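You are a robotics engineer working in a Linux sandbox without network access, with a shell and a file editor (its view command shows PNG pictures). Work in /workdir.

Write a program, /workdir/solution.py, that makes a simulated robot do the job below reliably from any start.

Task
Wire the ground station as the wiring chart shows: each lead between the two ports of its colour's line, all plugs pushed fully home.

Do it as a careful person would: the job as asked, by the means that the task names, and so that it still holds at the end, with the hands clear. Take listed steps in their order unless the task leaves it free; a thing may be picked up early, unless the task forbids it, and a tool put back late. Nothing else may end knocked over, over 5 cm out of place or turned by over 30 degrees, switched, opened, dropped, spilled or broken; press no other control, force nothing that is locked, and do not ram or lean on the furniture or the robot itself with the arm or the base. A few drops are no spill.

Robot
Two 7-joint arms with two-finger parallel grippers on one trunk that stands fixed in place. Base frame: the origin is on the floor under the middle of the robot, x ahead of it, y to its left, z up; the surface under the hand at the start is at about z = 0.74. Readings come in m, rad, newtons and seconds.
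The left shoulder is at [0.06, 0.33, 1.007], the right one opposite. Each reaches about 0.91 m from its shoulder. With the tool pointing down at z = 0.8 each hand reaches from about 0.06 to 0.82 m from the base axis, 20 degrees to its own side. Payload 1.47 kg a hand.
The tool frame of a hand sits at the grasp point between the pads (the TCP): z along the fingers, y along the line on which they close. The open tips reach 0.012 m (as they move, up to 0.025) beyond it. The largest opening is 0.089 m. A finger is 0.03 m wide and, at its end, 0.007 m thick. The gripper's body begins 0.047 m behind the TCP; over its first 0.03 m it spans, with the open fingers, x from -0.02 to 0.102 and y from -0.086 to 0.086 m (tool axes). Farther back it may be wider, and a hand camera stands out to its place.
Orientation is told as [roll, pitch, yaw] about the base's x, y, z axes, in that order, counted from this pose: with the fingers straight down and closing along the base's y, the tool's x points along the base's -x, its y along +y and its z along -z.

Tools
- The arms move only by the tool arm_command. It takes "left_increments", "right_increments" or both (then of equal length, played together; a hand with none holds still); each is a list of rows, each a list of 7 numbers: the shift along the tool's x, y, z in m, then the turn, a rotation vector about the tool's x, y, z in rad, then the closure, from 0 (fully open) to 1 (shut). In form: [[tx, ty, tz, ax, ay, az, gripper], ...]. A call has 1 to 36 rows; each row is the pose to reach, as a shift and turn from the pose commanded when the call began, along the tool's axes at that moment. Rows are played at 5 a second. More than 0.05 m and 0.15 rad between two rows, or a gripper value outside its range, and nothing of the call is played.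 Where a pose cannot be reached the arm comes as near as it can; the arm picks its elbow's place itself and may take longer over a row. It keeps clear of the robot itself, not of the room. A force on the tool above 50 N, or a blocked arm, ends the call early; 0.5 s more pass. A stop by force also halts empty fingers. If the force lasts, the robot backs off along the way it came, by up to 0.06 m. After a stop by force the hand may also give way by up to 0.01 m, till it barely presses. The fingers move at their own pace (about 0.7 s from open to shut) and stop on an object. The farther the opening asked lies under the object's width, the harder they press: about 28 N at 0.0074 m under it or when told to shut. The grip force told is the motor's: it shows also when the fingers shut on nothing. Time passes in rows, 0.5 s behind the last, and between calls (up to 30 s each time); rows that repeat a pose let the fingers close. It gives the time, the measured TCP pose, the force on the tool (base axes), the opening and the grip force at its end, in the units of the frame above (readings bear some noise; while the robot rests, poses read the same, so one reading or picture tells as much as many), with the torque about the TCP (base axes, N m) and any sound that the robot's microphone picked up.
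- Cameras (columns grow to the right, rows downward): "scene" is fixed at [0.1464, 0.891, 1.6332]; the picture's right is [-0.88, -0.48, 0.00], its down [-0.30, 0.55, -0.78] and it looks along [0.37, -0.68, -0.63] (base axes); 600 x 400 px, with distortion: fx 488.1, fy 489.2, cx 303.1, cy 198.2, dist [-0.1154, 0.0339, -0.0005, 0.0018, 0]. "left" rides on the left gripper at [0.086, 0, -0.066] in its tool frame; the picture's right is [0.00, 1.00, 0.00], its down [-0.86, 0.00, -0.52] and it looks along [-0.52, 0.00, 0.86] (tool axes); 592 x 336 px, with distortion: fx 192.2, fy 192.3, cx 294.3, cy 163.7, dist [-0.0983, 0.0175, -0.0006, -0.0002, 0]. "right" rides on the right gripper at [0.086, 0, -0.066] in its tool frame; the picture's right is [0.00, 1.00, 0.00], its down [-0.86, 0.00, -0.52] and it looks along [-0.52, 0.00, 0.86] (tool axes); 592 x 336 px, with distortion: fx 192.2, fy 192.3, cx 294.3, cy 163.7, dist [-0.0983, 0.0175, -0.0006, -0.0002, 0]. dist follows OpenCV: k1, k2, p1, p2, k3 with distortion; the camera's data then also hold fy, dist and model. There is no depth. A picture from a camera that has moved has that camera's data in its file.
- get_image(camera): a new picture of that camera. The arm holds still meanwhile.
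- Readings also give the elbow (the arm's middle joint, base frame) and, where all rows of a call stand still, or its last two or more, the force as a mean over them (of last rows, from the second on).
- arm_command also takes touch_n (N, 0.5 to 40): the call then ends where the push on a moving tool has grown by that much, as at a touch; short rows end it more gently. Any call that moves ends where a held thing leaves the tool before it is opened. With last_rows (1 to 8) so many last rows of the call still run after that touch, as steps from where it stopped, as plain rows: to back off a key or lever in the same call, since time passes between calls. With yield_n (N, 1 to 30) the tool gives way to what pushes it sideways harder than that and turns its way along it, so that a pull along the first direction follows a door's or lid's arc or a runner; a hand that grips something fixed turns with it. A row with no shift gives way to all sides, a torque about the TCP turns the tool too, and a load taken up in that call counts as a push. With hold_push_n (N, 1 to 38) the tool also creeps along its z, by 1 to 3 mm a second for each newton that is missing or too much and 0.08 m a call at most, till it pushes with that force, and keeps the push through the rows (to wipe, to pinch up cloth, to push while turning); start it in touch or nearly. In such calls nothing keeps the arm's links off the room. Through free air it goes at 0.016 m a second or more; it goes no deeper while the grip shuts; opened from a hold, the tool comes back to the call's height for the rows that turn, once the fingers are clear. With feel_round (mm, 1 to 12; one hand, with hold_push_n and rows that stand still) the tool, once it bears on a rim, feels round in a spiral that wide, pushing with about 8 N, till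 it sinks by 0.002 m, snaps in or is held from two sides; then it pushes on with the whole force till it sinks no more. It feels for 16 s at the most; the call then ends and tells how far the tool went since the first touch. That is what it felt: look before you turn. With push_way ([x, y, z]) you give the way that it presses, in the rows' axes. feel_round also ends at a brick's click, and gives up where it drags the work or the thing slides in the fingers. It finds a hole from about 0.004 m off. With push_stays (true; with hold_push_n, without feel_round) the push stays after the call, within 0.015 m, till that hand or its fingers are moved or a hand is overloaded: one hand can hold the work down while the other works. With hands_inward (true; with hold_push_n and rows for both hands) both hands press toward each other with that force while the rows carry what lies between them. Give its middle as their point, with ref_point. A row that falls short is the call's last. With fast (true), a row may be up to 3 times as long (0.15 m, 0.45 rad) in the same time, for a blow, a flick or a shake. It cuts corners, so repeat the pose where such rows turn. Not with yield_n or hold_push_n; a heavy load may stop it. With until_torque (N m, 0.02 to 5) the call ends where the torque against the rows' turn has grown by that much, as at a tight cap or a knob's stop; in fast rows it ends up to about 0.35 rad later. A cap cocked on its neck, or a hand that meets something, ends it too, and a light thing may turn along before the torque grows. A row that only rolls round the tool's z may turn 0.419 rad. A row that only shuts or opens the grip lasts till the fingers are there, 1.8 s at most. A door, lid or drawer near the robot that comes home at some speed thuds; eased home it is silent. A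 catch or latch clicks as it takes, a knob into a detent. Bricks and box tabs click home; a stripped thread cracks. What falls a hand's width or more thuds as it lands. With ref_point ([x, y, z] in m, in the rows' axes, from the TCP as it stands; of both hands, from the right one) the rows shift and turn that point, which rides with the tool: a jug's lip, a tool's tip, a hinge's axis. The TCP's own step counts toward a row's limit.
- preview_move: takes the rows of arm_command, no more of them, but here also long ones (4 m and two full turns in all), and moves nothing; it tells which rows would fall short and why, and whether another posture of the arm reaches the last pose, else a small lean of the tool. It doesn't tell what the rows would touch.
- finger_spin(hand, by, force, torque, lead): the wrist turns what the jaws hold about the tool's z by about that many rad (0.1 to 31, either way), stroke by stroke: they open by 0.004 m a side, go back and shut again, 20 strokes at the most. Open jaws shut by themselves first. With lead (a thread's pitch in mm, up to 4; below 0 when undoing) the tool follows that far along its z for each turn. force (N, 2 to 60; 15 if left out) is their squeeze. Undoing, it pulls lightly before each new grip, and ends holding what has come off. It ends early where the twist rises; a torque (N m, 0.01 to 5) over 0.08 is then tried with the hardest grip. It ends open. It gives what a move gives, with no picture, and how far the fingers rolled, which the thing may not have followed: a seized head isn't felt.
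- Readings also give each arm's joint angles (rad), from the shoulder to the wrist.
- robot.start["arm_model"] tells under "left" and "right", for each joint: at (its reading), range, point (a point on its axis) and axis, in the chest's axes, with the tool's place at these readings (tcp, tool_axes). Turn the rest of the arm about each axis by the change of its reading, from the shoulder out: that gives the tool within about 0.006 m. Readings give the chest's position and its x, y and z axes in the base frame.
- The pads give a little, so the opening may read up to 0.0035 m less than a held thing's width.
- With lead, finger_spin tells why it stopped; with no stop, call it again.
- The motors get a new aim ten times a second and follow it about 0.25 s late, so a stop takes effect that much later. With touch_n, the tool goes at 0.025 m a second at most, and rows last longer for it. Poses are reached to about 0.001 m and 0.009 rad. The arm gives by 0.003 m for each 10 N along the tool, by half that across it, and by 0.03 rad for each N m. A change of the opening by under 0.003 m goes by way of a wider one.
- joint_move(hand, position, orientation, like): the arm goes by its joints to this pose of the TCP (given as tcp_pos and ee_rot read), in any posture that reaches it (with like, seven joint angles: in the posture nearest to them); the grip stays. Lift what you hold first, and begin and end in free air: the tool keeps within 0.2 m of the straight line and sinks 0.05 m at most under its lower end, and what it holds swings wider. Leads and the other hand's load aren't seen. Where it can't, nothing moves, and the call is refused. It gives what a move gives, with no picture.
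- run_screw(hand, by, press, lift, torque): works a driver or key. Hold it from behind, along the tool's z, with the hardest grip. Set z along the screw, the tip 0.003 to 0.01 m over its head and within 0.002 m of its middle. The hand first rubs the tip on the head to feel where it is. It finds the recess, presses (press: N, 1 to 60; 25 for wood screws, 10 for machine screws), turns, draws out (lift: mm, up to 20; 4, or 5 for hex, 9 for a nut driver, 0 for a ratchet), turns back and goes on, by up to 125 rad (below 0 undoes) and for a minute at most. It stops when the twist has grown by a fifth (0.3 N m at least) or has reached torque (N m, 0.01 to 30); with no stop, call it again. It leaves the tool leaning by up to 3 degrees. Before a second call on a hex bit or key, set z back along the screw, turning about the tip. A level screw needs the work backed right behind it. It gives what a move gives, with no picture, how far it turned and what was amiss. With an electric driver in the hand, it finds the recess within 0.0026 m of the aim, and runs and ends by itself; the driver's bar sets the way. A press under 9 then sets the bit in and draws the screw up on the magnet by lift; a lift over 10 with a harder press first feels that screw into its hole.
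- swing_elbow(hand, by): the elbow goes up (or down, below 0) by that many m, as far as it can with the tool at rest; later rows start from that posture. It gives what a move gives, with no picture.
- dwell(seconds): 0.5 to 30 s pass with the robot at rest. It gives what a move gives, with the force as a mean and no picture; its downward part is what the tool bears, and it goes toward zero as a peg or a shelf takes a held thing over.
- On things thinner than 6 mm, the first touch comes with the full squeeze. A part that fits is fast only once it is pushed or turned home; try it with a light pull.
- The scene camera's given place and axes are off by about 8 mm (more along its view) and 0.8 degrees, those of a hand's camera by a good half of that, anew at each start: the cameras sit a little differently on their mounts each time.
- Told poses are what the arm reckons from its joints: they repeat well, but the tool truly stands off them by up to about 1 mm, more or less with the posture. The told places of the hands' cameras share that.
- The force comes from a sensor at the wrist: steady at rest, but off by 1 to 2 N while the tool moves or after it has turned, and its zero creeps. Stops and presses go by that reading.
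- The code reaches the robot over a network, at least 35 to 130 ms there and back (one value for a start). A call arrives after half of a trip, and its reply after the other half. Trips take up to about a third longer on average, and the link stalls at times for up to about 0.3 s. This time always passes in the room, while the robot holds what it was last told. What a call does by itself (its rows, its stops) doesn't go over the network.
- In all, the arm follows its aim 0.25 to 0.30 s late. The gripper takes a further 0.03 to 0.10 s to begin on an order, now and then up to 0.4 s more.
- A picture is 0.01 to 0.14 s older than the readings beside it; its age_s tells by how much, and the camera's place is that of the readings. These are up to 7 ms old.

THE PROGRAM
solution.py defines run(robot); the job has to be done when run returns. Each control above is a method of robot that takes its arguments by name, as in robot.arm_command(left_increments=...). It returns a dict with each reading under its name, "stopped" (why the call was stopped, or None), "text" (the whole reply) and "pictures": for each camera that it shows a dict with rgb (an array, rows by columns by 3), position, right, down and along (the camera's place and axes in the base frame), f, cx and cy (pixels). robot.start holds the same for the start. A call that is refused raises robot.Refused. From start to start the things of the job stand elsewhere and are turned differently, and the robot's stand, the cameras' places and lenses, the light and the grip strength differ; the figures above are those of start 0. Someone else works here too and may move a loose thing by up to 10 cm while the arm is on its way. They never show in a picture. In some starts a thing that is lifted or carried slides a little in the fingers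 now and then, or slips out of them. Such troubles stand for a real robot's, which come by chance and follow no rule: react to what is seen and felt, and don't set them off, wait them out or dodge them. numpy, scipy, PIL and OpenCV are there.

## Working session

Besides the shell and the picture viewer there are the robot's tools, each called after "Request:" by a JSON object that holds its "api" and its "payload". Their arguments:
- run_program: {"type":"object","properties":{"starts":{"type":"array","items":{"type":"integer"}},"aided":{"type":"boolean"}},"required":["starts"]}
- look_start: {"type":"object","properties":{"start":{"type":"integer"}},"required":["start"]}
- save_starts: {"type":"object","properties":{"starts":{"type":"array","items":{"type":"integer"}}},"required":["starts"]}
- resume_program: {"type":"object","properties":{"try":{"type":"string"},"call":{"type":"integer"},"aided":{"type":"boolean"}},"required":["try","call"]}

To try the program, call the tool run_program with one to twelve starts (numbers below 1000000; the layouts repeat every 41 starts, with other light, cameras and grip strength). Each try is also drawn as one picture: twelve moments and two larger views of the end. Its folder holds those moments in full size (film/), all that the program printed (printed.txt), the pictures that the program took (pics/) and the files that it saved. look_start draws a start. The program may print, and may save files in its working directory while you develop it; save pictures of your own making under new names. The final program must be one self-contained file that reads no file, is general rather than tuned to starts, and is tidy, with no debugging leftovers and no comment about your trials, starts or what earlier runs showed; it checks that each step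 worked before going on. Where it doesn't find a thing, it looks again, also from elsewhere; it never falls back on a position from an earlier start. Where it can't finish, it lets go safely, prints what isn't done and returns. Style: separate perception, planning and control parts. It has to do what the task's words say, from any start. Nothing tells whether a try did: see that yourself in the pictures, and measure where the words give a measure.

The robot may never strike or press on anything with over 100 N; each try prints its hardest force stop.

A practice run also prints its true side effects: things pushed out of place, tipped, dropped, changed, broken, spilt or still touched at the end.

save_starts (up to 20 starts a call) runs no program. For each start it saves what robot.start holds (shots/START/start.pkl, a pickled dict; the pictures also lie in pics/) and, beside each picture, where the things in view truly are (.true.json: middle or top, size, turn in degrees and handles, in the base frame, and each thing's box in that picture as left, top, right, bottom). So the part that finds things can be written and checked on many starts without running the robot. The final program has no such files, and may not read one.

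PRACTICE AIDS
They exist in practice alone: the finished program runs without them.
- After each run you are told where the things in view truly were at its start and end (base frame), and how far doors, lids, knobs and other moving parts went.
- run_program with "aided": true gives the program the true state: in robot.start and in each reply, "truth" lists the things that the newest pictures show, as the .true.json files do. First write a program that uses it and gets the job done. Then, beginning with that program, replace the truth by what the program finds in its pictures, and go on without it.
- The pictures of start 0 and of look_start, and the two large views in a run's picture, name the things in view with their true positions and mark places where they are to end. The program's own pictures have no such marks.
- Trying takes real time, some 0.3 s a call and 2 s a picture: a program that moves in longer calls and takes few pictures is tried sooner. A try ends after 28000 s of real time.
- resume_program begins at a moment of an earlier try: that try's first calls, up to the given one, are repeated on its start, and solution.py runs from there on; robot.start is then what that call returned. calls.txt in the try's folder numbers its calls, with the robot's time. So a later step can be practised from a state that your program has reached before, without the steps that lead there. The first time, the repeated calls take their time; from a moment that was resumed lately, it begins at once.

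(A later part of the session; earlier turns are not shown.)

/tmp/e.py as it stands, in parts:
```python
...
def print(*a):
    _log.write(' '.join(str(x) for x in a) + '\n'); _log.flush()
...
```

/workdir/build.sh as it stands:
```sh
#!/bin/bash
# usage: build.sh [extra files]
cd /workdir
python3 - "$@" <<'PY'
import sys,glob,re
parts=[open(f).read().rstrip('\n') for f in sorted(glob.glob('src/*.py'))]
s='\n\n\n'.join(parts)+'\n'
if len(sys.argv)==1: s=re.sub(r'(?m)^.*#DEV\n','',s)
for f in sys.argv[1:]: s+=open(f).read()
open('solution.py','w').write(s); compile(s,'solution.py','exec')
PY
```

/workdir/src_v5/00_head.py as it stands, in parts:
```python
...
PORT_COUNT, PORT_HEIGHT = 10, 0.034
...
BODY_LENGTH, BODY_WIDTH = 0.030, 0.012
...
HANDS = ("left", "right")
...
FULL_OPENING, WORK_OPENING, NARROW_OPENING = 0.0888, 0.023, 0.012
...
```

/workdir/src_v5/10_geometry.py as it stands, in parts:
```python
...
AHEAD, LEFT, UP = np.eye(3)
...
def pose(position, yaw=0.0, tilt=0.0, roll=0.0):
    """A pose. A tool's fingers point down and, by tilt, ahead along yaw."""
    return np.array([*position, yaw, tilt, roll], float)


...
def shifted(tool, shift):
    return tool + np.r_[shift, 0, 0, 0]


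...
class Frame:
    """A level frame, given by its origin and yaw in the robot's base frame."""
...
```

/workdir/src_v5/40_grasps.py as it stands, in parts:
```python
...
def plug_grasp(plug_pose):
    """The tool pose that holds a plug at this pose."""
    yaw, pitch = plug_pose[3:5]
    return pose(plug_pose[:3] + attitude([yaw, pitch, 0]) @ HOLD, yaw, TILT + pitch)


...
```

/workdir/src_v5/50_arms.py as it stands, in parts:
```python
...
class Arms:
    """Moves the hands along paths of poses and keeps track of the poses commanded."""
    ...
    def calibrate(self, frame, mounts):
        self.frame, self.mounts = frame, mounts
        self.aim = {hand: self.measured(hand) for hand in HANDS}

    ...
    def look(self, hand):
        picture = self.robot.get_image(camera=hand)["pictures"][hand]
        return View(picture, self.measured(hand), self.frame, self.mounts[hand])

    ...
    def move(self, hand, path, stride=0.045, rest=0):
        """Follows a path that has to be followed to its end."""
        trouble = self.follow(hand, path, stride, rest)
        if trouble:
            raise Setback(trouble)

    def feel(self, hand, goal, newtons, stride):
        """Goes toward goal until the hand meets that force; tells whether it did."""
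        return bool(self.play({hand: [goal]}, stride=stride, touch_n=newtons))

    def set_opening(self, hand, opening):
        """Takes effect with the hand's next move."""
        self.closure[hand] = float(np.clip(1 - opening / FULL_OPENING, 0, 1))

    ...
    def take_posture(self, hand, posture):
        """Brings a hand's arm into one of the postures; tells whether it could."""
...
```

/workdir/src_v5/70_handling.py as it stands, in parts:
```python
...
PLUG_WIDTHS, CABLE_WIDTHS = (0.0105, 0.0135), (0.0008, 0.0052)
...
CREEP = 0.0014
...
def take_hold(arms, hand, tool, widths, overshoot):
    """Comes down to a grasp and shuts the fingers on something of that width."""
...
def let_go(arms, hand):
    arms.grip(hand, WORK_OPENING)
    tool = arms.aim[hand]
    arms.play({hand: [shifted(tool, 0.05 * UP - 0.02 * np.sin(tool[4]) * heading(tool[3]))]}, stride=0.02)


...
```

```bash
cd /workdir && cat > /tmp/e2.py <<'E'
def _run(robot):
    arms = Arms(robot); arms.look('left')
    P = [t for t in SPY.truth if t['name'] == 'blue plug']
    t = min(P, key=lambda t: t['centre'][0])
    face = min((0.535, 0.585, 0.635), key=lambda x: abs(x - 0.01 - t['centre'][0])); y = t['centre'][1]
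    arms.calibrate(Frame([face, y, 0.74]), {h: np.zeros(6) for h in HANDS})
    for h in HANDS: arms.set_opening(h, WORK_OPENING)
    def T(tag):
        arms.look('left')
        p = min([x for x in SPY.truth if x['name'] == 'blue plug'], key=lambda x: abs(x['centre'][1] - y))
        tail = min([x for x in SPY.truth if x['name'] == 'blue lead'][0]['corners'], key=lambda c: abs(c[1] - y) + abs(c[0] - face + 0.038))
        print('T', tag, p['centre'], p['tilt'], 'tail', tail, arms.heard)
    T('end of try')
    port = np.array([0, 0, PORT_HEIGHT]); hand = 'left'
    tool = plug_grasp(pose(port - (BODY_LENGTH / 2 + 0.004) * AHEAD - 0.003 * UP))
    arms.take_posture('right', 'parked')
    arms.move(hand, [shifted(tool, 0.08 * UP - 0.07 * AHEAD), shifted(tool, 0.05 * UP - 0.01 * AHEAD)])
    take_hold(arms, hand, tool, PLUG_WIDTHS, 0)
    arms.feel(hand, shifted(arms.aim[hand], 0.02 * AHEAD), 27, CREEP); T('pushed 27')
    print('T held', arms.feel(hand, shifted(arms.aim[hand], -0.008 * AHEAD), 3, 0.0005)); T('pulled 3')
    let_go(arms, hand)
E
cat devwrap.py /tmp/e2.py > /tmp/e.py && ./build.sh /tmp/e.py
```

```text
(no output)
```

Request:
{"api": "resume_program", "payload": {"try": "028_start35", "call": 873, "aided": true}}

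```text
start 35: the program ran to its end; ended at 1375 s after 13 calls; force stops 0; side effects: none; picture: runs/029_start35/film.png
truly, at the start (base frame, m): red lead middle [0.291, -0.032, 0.743]; red plug middle [0.397, 0.03, 0.746], turned -79.0 degrees; red plug middle [0.415, -0.019, 0.746], turned -69.0 degrees; blue lead middle [0.265, -0.222, 0.743]; blue plug middle [0.389, -0.216, 0.746], turned -99.0 degrees; blue plug middle [0.381, -0.268, 0.746], turned -99.0 degrees; black lead middle [0.351, 0.072, 0.743]; black plug middle [0.465, 0.122, 0.746], turned -78.0 degrees; black plug middle [0.475, 0.071, 0.746], turned -78.0 degrees; yellow lead middle [0.274, -0.054, 0.745]; yellow plug middle [0.399, -0.07, 0.746], turned -106.0 degrees; yellow plug middle [0.383, -0.119, 0.746], turned -107.0 degrees; green lead middle [0.307, 0.293, 0.743]; green plug middle [0.433, 0.28, 0.746], turned -108.0 degrees; green plug middle [0.417, 0.23, 0.746], turned -108.0 degrees; signal booster middle [0.33, 0.454, 0.769], turned -90.0 degrees
truly, at the end (base frame, m): red lead middle [0.405, 0.125, 0.756]; red plug middle [0.525, 0.16, 0.774], turned -90.0 degrees; red plug middle [0.525, 0.086, 0.774], turned -90.0 degrees; blue lead middle [0.421, 0.161, 0.755]; blue plug middle [0.524, 0.28, 0.773], turned -90.0 degrees; blue plug middle [0.525, 0.042, 0.774], turned -90.0 degrees; black lead middle [0.424, -0.131, 0.761]; black plug middle [0.525, -0.002, 0.774], turned -90.0 degrees; black plug middle [0.525, -0.258, 0.774], turned -90.0 degrees; yellow lead middle [0.44, 0.083, 0.763]; yellow plug middle [0.527, 0.236, 0.774], turned -90.0 degrees; yellow plug middle [0.527, -0.07, 0.774], turned -90.0 degrees; green lead middle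 [0.406, -0.158, 0.755]; green plug middle [0.527, -0.114, 0.774], turned -90.0 degrees; green plug middle [0.527, -0.21, 0.774], turned -90.0 degrees; signal booster middle [0.33, 0.454, 0.769], turned -90.0 degrees
```

Request:
{"api": "resume_program", "payload": {"try": "028_start38", "call": 866, "aided": true}}

```text
start 38: the program ran to its end; ended at 1291 s after 13 calls; force stops 0; side effects: none; picture: runs/030_start38/film.png
truly, at the start (base frame, m): red lead middle [0.458, -0.07, 0.743]; red plug middle [0.578, -0.038, 0.746], turned -87.0 degrees; red plug middle [0.581, -0.09, 0.746], turned -87.0 degrees; blue lead middle [0.4, -0.313, 0.743]; blue plug middle [0.516, -0.266, 0.746], turned -80.0 degrees; blue plug middle [0.524, -0.317, 0.746], turned -80.0 degrees; black lead middle [0.388, -0.001, 0.743]; black plug middle [0.499, 0.055, 0.746], turned -75.0 degrees; black plug middle [0.513, 0.004, 0.746], turned -75.0 degrees; yellow lead middle [0.377, -0.185, 0.743]; yellow plug middle [0.497, -0.145, 0.746], turned -83.0 degrees; yellow plug middle [0.503, -0.197, 0.746], turned -83.0 degrees; green lead middle [0.384, 0.172, 0.743]; green plug middle [0.51, 0.182, 0.746], turned -97.0 degrees; green plug middle [0.504, 0.13, 0.746], turned -97.0 degrees; signal booster middle [0.43, 0.404, 0.769], turned -90.0 degrees
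truly, at the end (base frame, m): red lead middle [0.506, 0.076, 0.754]; red plug middle [0.625, 0.11, 0.774], turned -90.0 degrees; red plug middle [0.625, 0.036, 0.774], turned -90.0 degrees; blue lead middle [0.52, 0.111, 0.76]; blue plug middle [0.625, 0.23, 0.774], turned -89.0 degrees; blue plug middle [0.625, -0.008, 0.774], turned -90.0 degrees; black lead middle [0.525, -0.18, 0.757]; black plug middle [0.625, -0.052, 0.774], turned -90.0 degrees; black plug middle [0.625, -0.308, 0.774], turned -90.0 degrees; yellow lead middle [0.54, 0.033, 0.762]; yellow plug middle [0.627, 0.186, 0.774], turned -90.0 degrees; yellow plug middle [0.627, -0.12, 0.774], turned -90.0 degrees; green lead middle [0.506, -0.209, 0.756]; green plug middle [0.627, -0.164, 0.774], turned -89.0 degrees; green plug middle [0.627, -0.26, 0.774], turned -90.0 degrees; wiring chart middle [0.883, 0.013, 0.903], turned -90.0 degrees
```

Request:
{"api": "resume_program", "payload": {"try": "028_start39", "call": 955, "aided": true}}

```text
start 39: the program ran to its end; ended at 1481 s after 13 calls; force stops 0; side effects: none; picture: runs/031_start39/film.png
truly, at the start (base frame, m): red lead middle [0.343, 0.101, 0.743]; red plug middle [0.466, 0.083, 0.746], turned -110.0 degrees; red plug middle [0.448, 0.034, 0.746], turned -110.0 degrees; blue lead middle [0.316, -0.142, 0.743]; blue plug middle [0.435, -0.17, 0.746], turned -111.0 degrees; blue plug middle [0.421, -0.21, 0.746], turned -112.0 degrees; black lead middle [0.333, 0.191, 0.743]; black plug middle [0.459, 0.189, 0.746], turned -108.0 degrees; black plug middle [0.443, 0.14, 0.746], turned -108.0 degrees; yellow lead middle [0.328, -0.077, 0.744]; yellow plug middle [0.459, -0.063, 0.746],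 turned -88.0 degrees; yellow plug middle [0.444, -0.102, 0.746], turned -89.0 degrees; green lead middle [0.268, 0.279, 0.743]; green plug middle [0.394, 0.272, 0.746], turned -105.0 degrees; green plug middle [0.381, 0.222, 0.746], turned -105.0 degrees; signal booster middle [0.33, 0.504, 0.769], turned -90.0 degrees
truly, at the end (base frame, m): red lead middle [0.406, 0.175, 0.754]; red plug middle [0.525, 0.21, 0.774], turned -90.0 degrees; red plug middle [0.525, 0.136, 0.774], turned -90.0 degrees; blue lead middle [0.421, 0.209, 0.76]; blue plug middle [0.525, 0.33, 0.774], turned -90.0 degrees; blue plug middle [0.525, 0.092, 0.774], turned -90.0 degrees; black lead middle [0.424, -0.081, 0.761]; black plug middle [0.525, 0.048, 0.774], turned -90.0 degrees; black plug middle [0.525, -0.208, 0.774], turned -90.0 degrees; yellow lead middle [0.44, 0.134, 0.762]; yellow plug middle [0.527, 0.286, 0.774], turned -90.0 degrees; yellow plug middle [0.527, -0.02, 0.774], turned -90.0 degrees; green lead middle [0.406, -0.107, 0.756]; green plug middle [0.527, -0.064, 0.774], turned -90.0 degrees; green plug middle [0.527, -0.16, 0.774], turned -90.0 degrees; wiring chart middle [0.764, 0.076, 0.903], turned -96.0 degrees
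```

```bash
cd /workdir && cp final_v5.py solution.py; for d in runs/029* runs/030* runs/031*; do echo $d; grep -E "^T|Error|Setback" $d/log.txt | cut -c1-200; done
```

```text
runs/029_start35
T end of try [0.524, 0.28, 0.774] 92 tail [0.497, 0.28, 0.773] 
T pushed 27 [0.524, 0.28, 0.773] 93 tail [0.497, 0.28, 0.772] 
T held False
T pulled 3 [0.524, 0.28, 0.773] 93 tail [0.497, 0.28, 0.771] 
runs/030_start38
T end of try [0.624, 0.23, 0.775] 88 tail [0.597, 0.23, 0.776] 
T pushed 27 [0.625, 0.23, 0.774] 90 tail [0.597, 0.23, 0.774] 
T held True
T pulled 3 [0.625, 0.23, 0.774] 90 tail [0.597, 0.23, 0.774] 
runs/031_start39
T end of try [0.524, 0.092, 0.775] 87 tail [0.497, 0.093, 0.776] 
T pushed 27 [0.525, 0.092, 0.774] 90 tail [0.497, 0.092, 0.774] 
T held True
T pulled 3 [0.525, 0.092, 0.774] 90 tail [0.497, 0.092, 0.774] 
```

```bash
cd /workdir && grep -v image runs/029*/log.txt | cut -c1-250; grep -v image runs/030*/log.txt | sed -n 6,12p | cut -c1-250; md5sum solution.py
```

```text
T end of try [0.524, 0.28, 0.774] 92 tail [0.497, 0.28, 0.773] 
  #3 joi t=1355.4 real=3 r [0.3295,-0.5206,1.0502] [0.0,-0.002,-0.002] F[-0.1,0.3,-0.2] w0.0232 e1.16 {'hand': 'right', 'position': [0.33, -0.52, 1.05], 'orientation': [0, 0, 0], 'like': [1.3, -0.6, -0.8, 2.3, -0.4, 1.3, -2.4]}   
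  #4 arm t=1357.4 real=6 l [0.493,0.2801,0.8458] [-0.003,-0.419,-0.002] F[-0.3,0.0,0.1] w0.0232 e1.30    
  #5 arm t=1359.0 real=7 l [0.5039,0.2808,0.8126] [-0.002,-0.419,0.0] F[0.1,-0.1,0.1] w0.0232 e1.29    
  #6 arm t=1362.3 real=11 l [0.5039,0.2802,0.7957] [-0.003,-0.419,0.0] F[0.0,0.1,0.0] w0.0232 e1.29 {'touch_n': 3}   
  #7 arm t=1363.5 real=13 l [0.5039,0.2802,0.7958] [-0.003,-0.419,0.0] F[0.0,-0.1,0.3] w0.012 e1.29    
  #8 arm t=1367.2 real=20 l [0.5101,0.2801,0.7934] [0.007,-0.393,-0.005] F[-24.8,1.2,7.3] w0.012 e1.29 {'touch_n': 27}   
T pushed 27 [0.524, 0.28, 0.773] 93 tail [0.497, 0.28, 0.772] 
  #10 arm t=1371.3 real=29 l [0.5098,0.2802,0.793] [0.003,-0.407,-0.005] F[-8.3,-0.3,0.0] w0.012 e1.29 {'touch_n': 3}   
T held False
T pulled 3 [0.524, 0.28, 0.773] 93 tail [0.497, 0.28, 0.771] 
  #12 arm t=1373.1 real=33 l [0.5098,0.2802,0.7931] [0.003,-0.405,-0.005] F[0.1,0.0,-0.2] w0.0232 e1.29    
  #13 arm t=1374.6 real=34 l [0.5071,0.2798,0.8454] [-0.004,-0.421,-0.002] F[-0.4,0.0,-0.5] w0.0232 e1.30    
  #7 arm t=1284.2 real=9 l [0.6033,0.2304,0.7954] [-0.002,-0.424,0.002] F[-1.3,1.6,0.2] w0.012 e1.26    
  #8 arm t=1286.9 real=13 l [0.604,0.2301,0.7951] [0.003,-0.41,0.004] F[-2.3,2.6,-0.1] w0.012 e1.26 {'touch_n': 27}  stopped in row 11 (left hand): the force on the tool changed by as much as was asked; the commanded pose now l 
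T pushed 27 [0.625, 0.23, 0.774] 90 tail [0.597, 0.23, 0.774] 
  #10 arm t=1288.8 real=16 l [0.6039,0.2301,0.795] [0.004,-0.414,0.0] F[-2.0,2.4,0.0] w0.012 e1.26 {'touch_n': 3}  stopped in row 6 (left hand): the force on the tool changed by as much as was asked; the commanded pose now li 
T held True
T pulled 3 [0.625, 0.23, 0.774] 90 tail [0.597, 0.23, 0.774] 
  #12 arm t=1290.0 real=18 l [0.6043,0.2294,0.797] [-0.002,-0.424,-0.007] F[-0.1,0.0,0.3] w0.0227 e1.26    
3afa20c4b127fe97f5c596c7b823dd33  solution.py
```

```bash
cd /workdir && awk 'NF>4' runs/028_start34/calls.txt | cut -c1-160 | sort -k5 | uniq -c -f4 | sort -rn | head; python3 - <<'E'
import re
s=''.join({'arm_command':'a','get_image':'i','preview_move':'p','joint_move':'J'}[l.split()[3].strip(':,')] for l in open('runs/028_start34/calls.txt') if len(l.split())>3 and l.split()[0].isdigit())
pos=0
for part in re.split('(aiiaiiaiiaii)',s):
    if part!='aiiaiiaiiaii': print(pos+1,part)
    pos+=len(part)
E
ls runs/028_start34/pics | sed -n '1,4p'
```

```text
1 JJ
15 aiiaiiaiiJJ
38 aJaJpaiaaaaaaaaaaaaaaJJ
73 
85 aJaJpaiaiaipaaaaaaaaaaaJJ
122 aJaJpaiaiaipaaaaaaaaaaaJJ
159 
171 aJaJpaiaaaaaaaaaaaaaJJ
205 aJaJpaiaaaaaaaaaaaaaJJ
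239 aJaJpaiaiaipaaaaaaaaaaaJJ
276 
288 aJaJpaiaiaipaaaaaaaaaaaJJ
325 
337 aJaJpaiaaaaaaaaaaaaaaJJ
372 aJaJpaiaaaaaaaaaaaaaaJJ
407 aJaJpaiaaaaaaaaaaaaaaJJ
442 
454 aJaJpaiaiaipaaaaaaaaaaaJJ
491 
503 aJaJpaiaiaipaaaaaaaaaaaJJ
540 
552 aJaJpaiaaaaaaaaaaaaaJJ
586 aJaJpaiaiaipaaaaaaaaaaaJJ
623 aJaJpaiaaaaaaaaaaJJ
654 aJaJpaiaiaipaaaaaaaaaaaJJ
691 aJaJpaiaiaipaaaaaaaaaaaaaaaJJ
732 aJaJpaiaiaipaaaaaaaaaaaaJJ
770 aJaJpaiaiaipaaaaaaaaaaaJJ
807 aJaJpaaaaaaapaaaaaaapaaaaaaapaaaaaaapaaaaaaaaaJJpaaaaaaapaaaaaaapaaaaaaapaaaaaaapaaaaaaaaJJ
910 aJaJ
000_left.json
000_left.png
000_right.json
000_right.png
```

View /workdir/runs/028_start34/film.png

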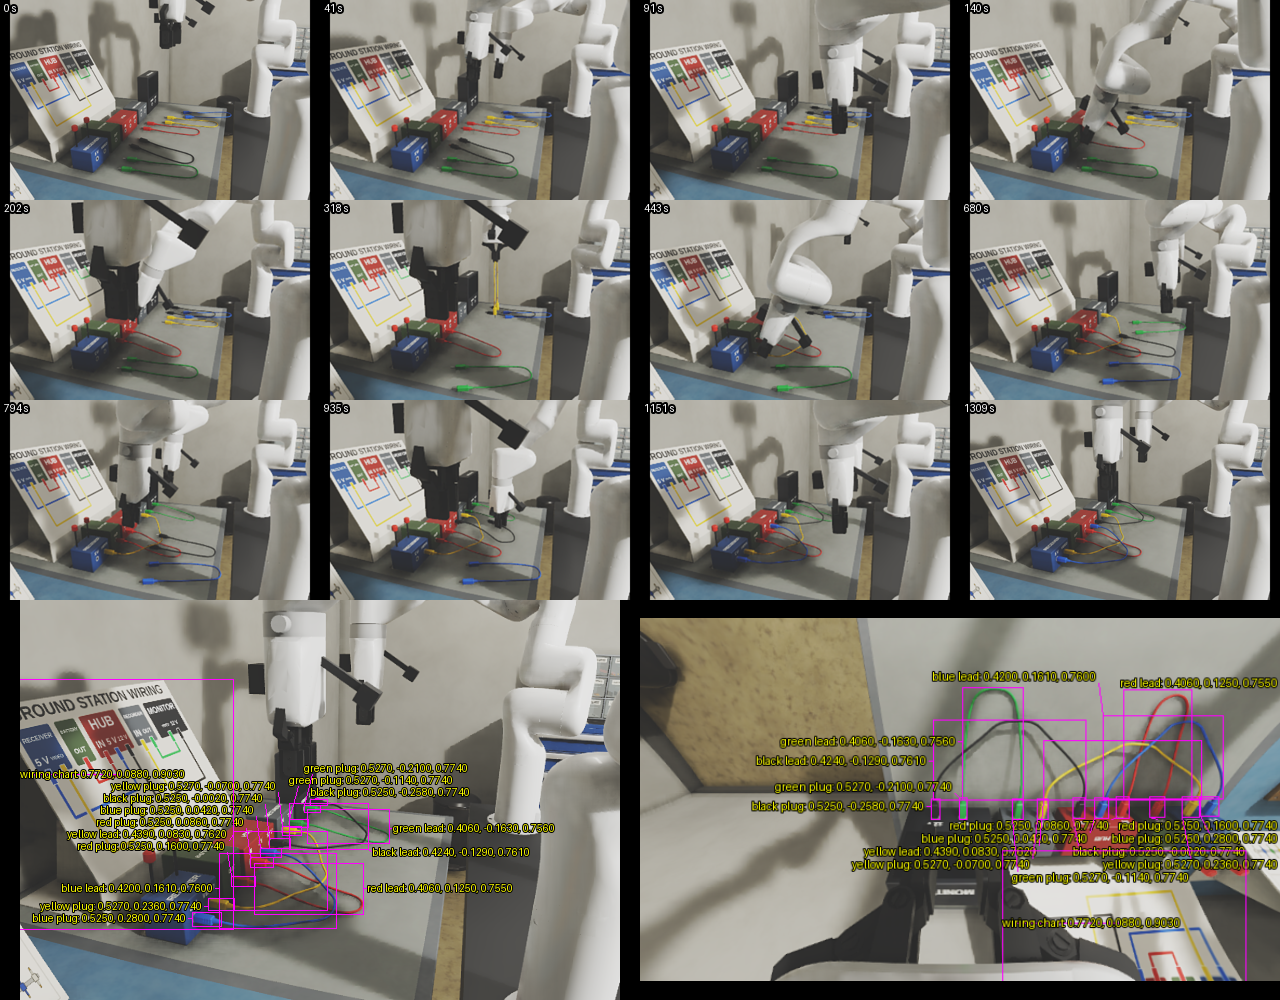

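```bash
cd /workdir && cmp solution.py runs/028_start40/solution.py && cmp solution.py runs/027_start20/solution.py && echo identical && python3 -c "import solution; print(solution.run)"
```

```text
identical
<function run at 0x7f5d4da12ac0>
```

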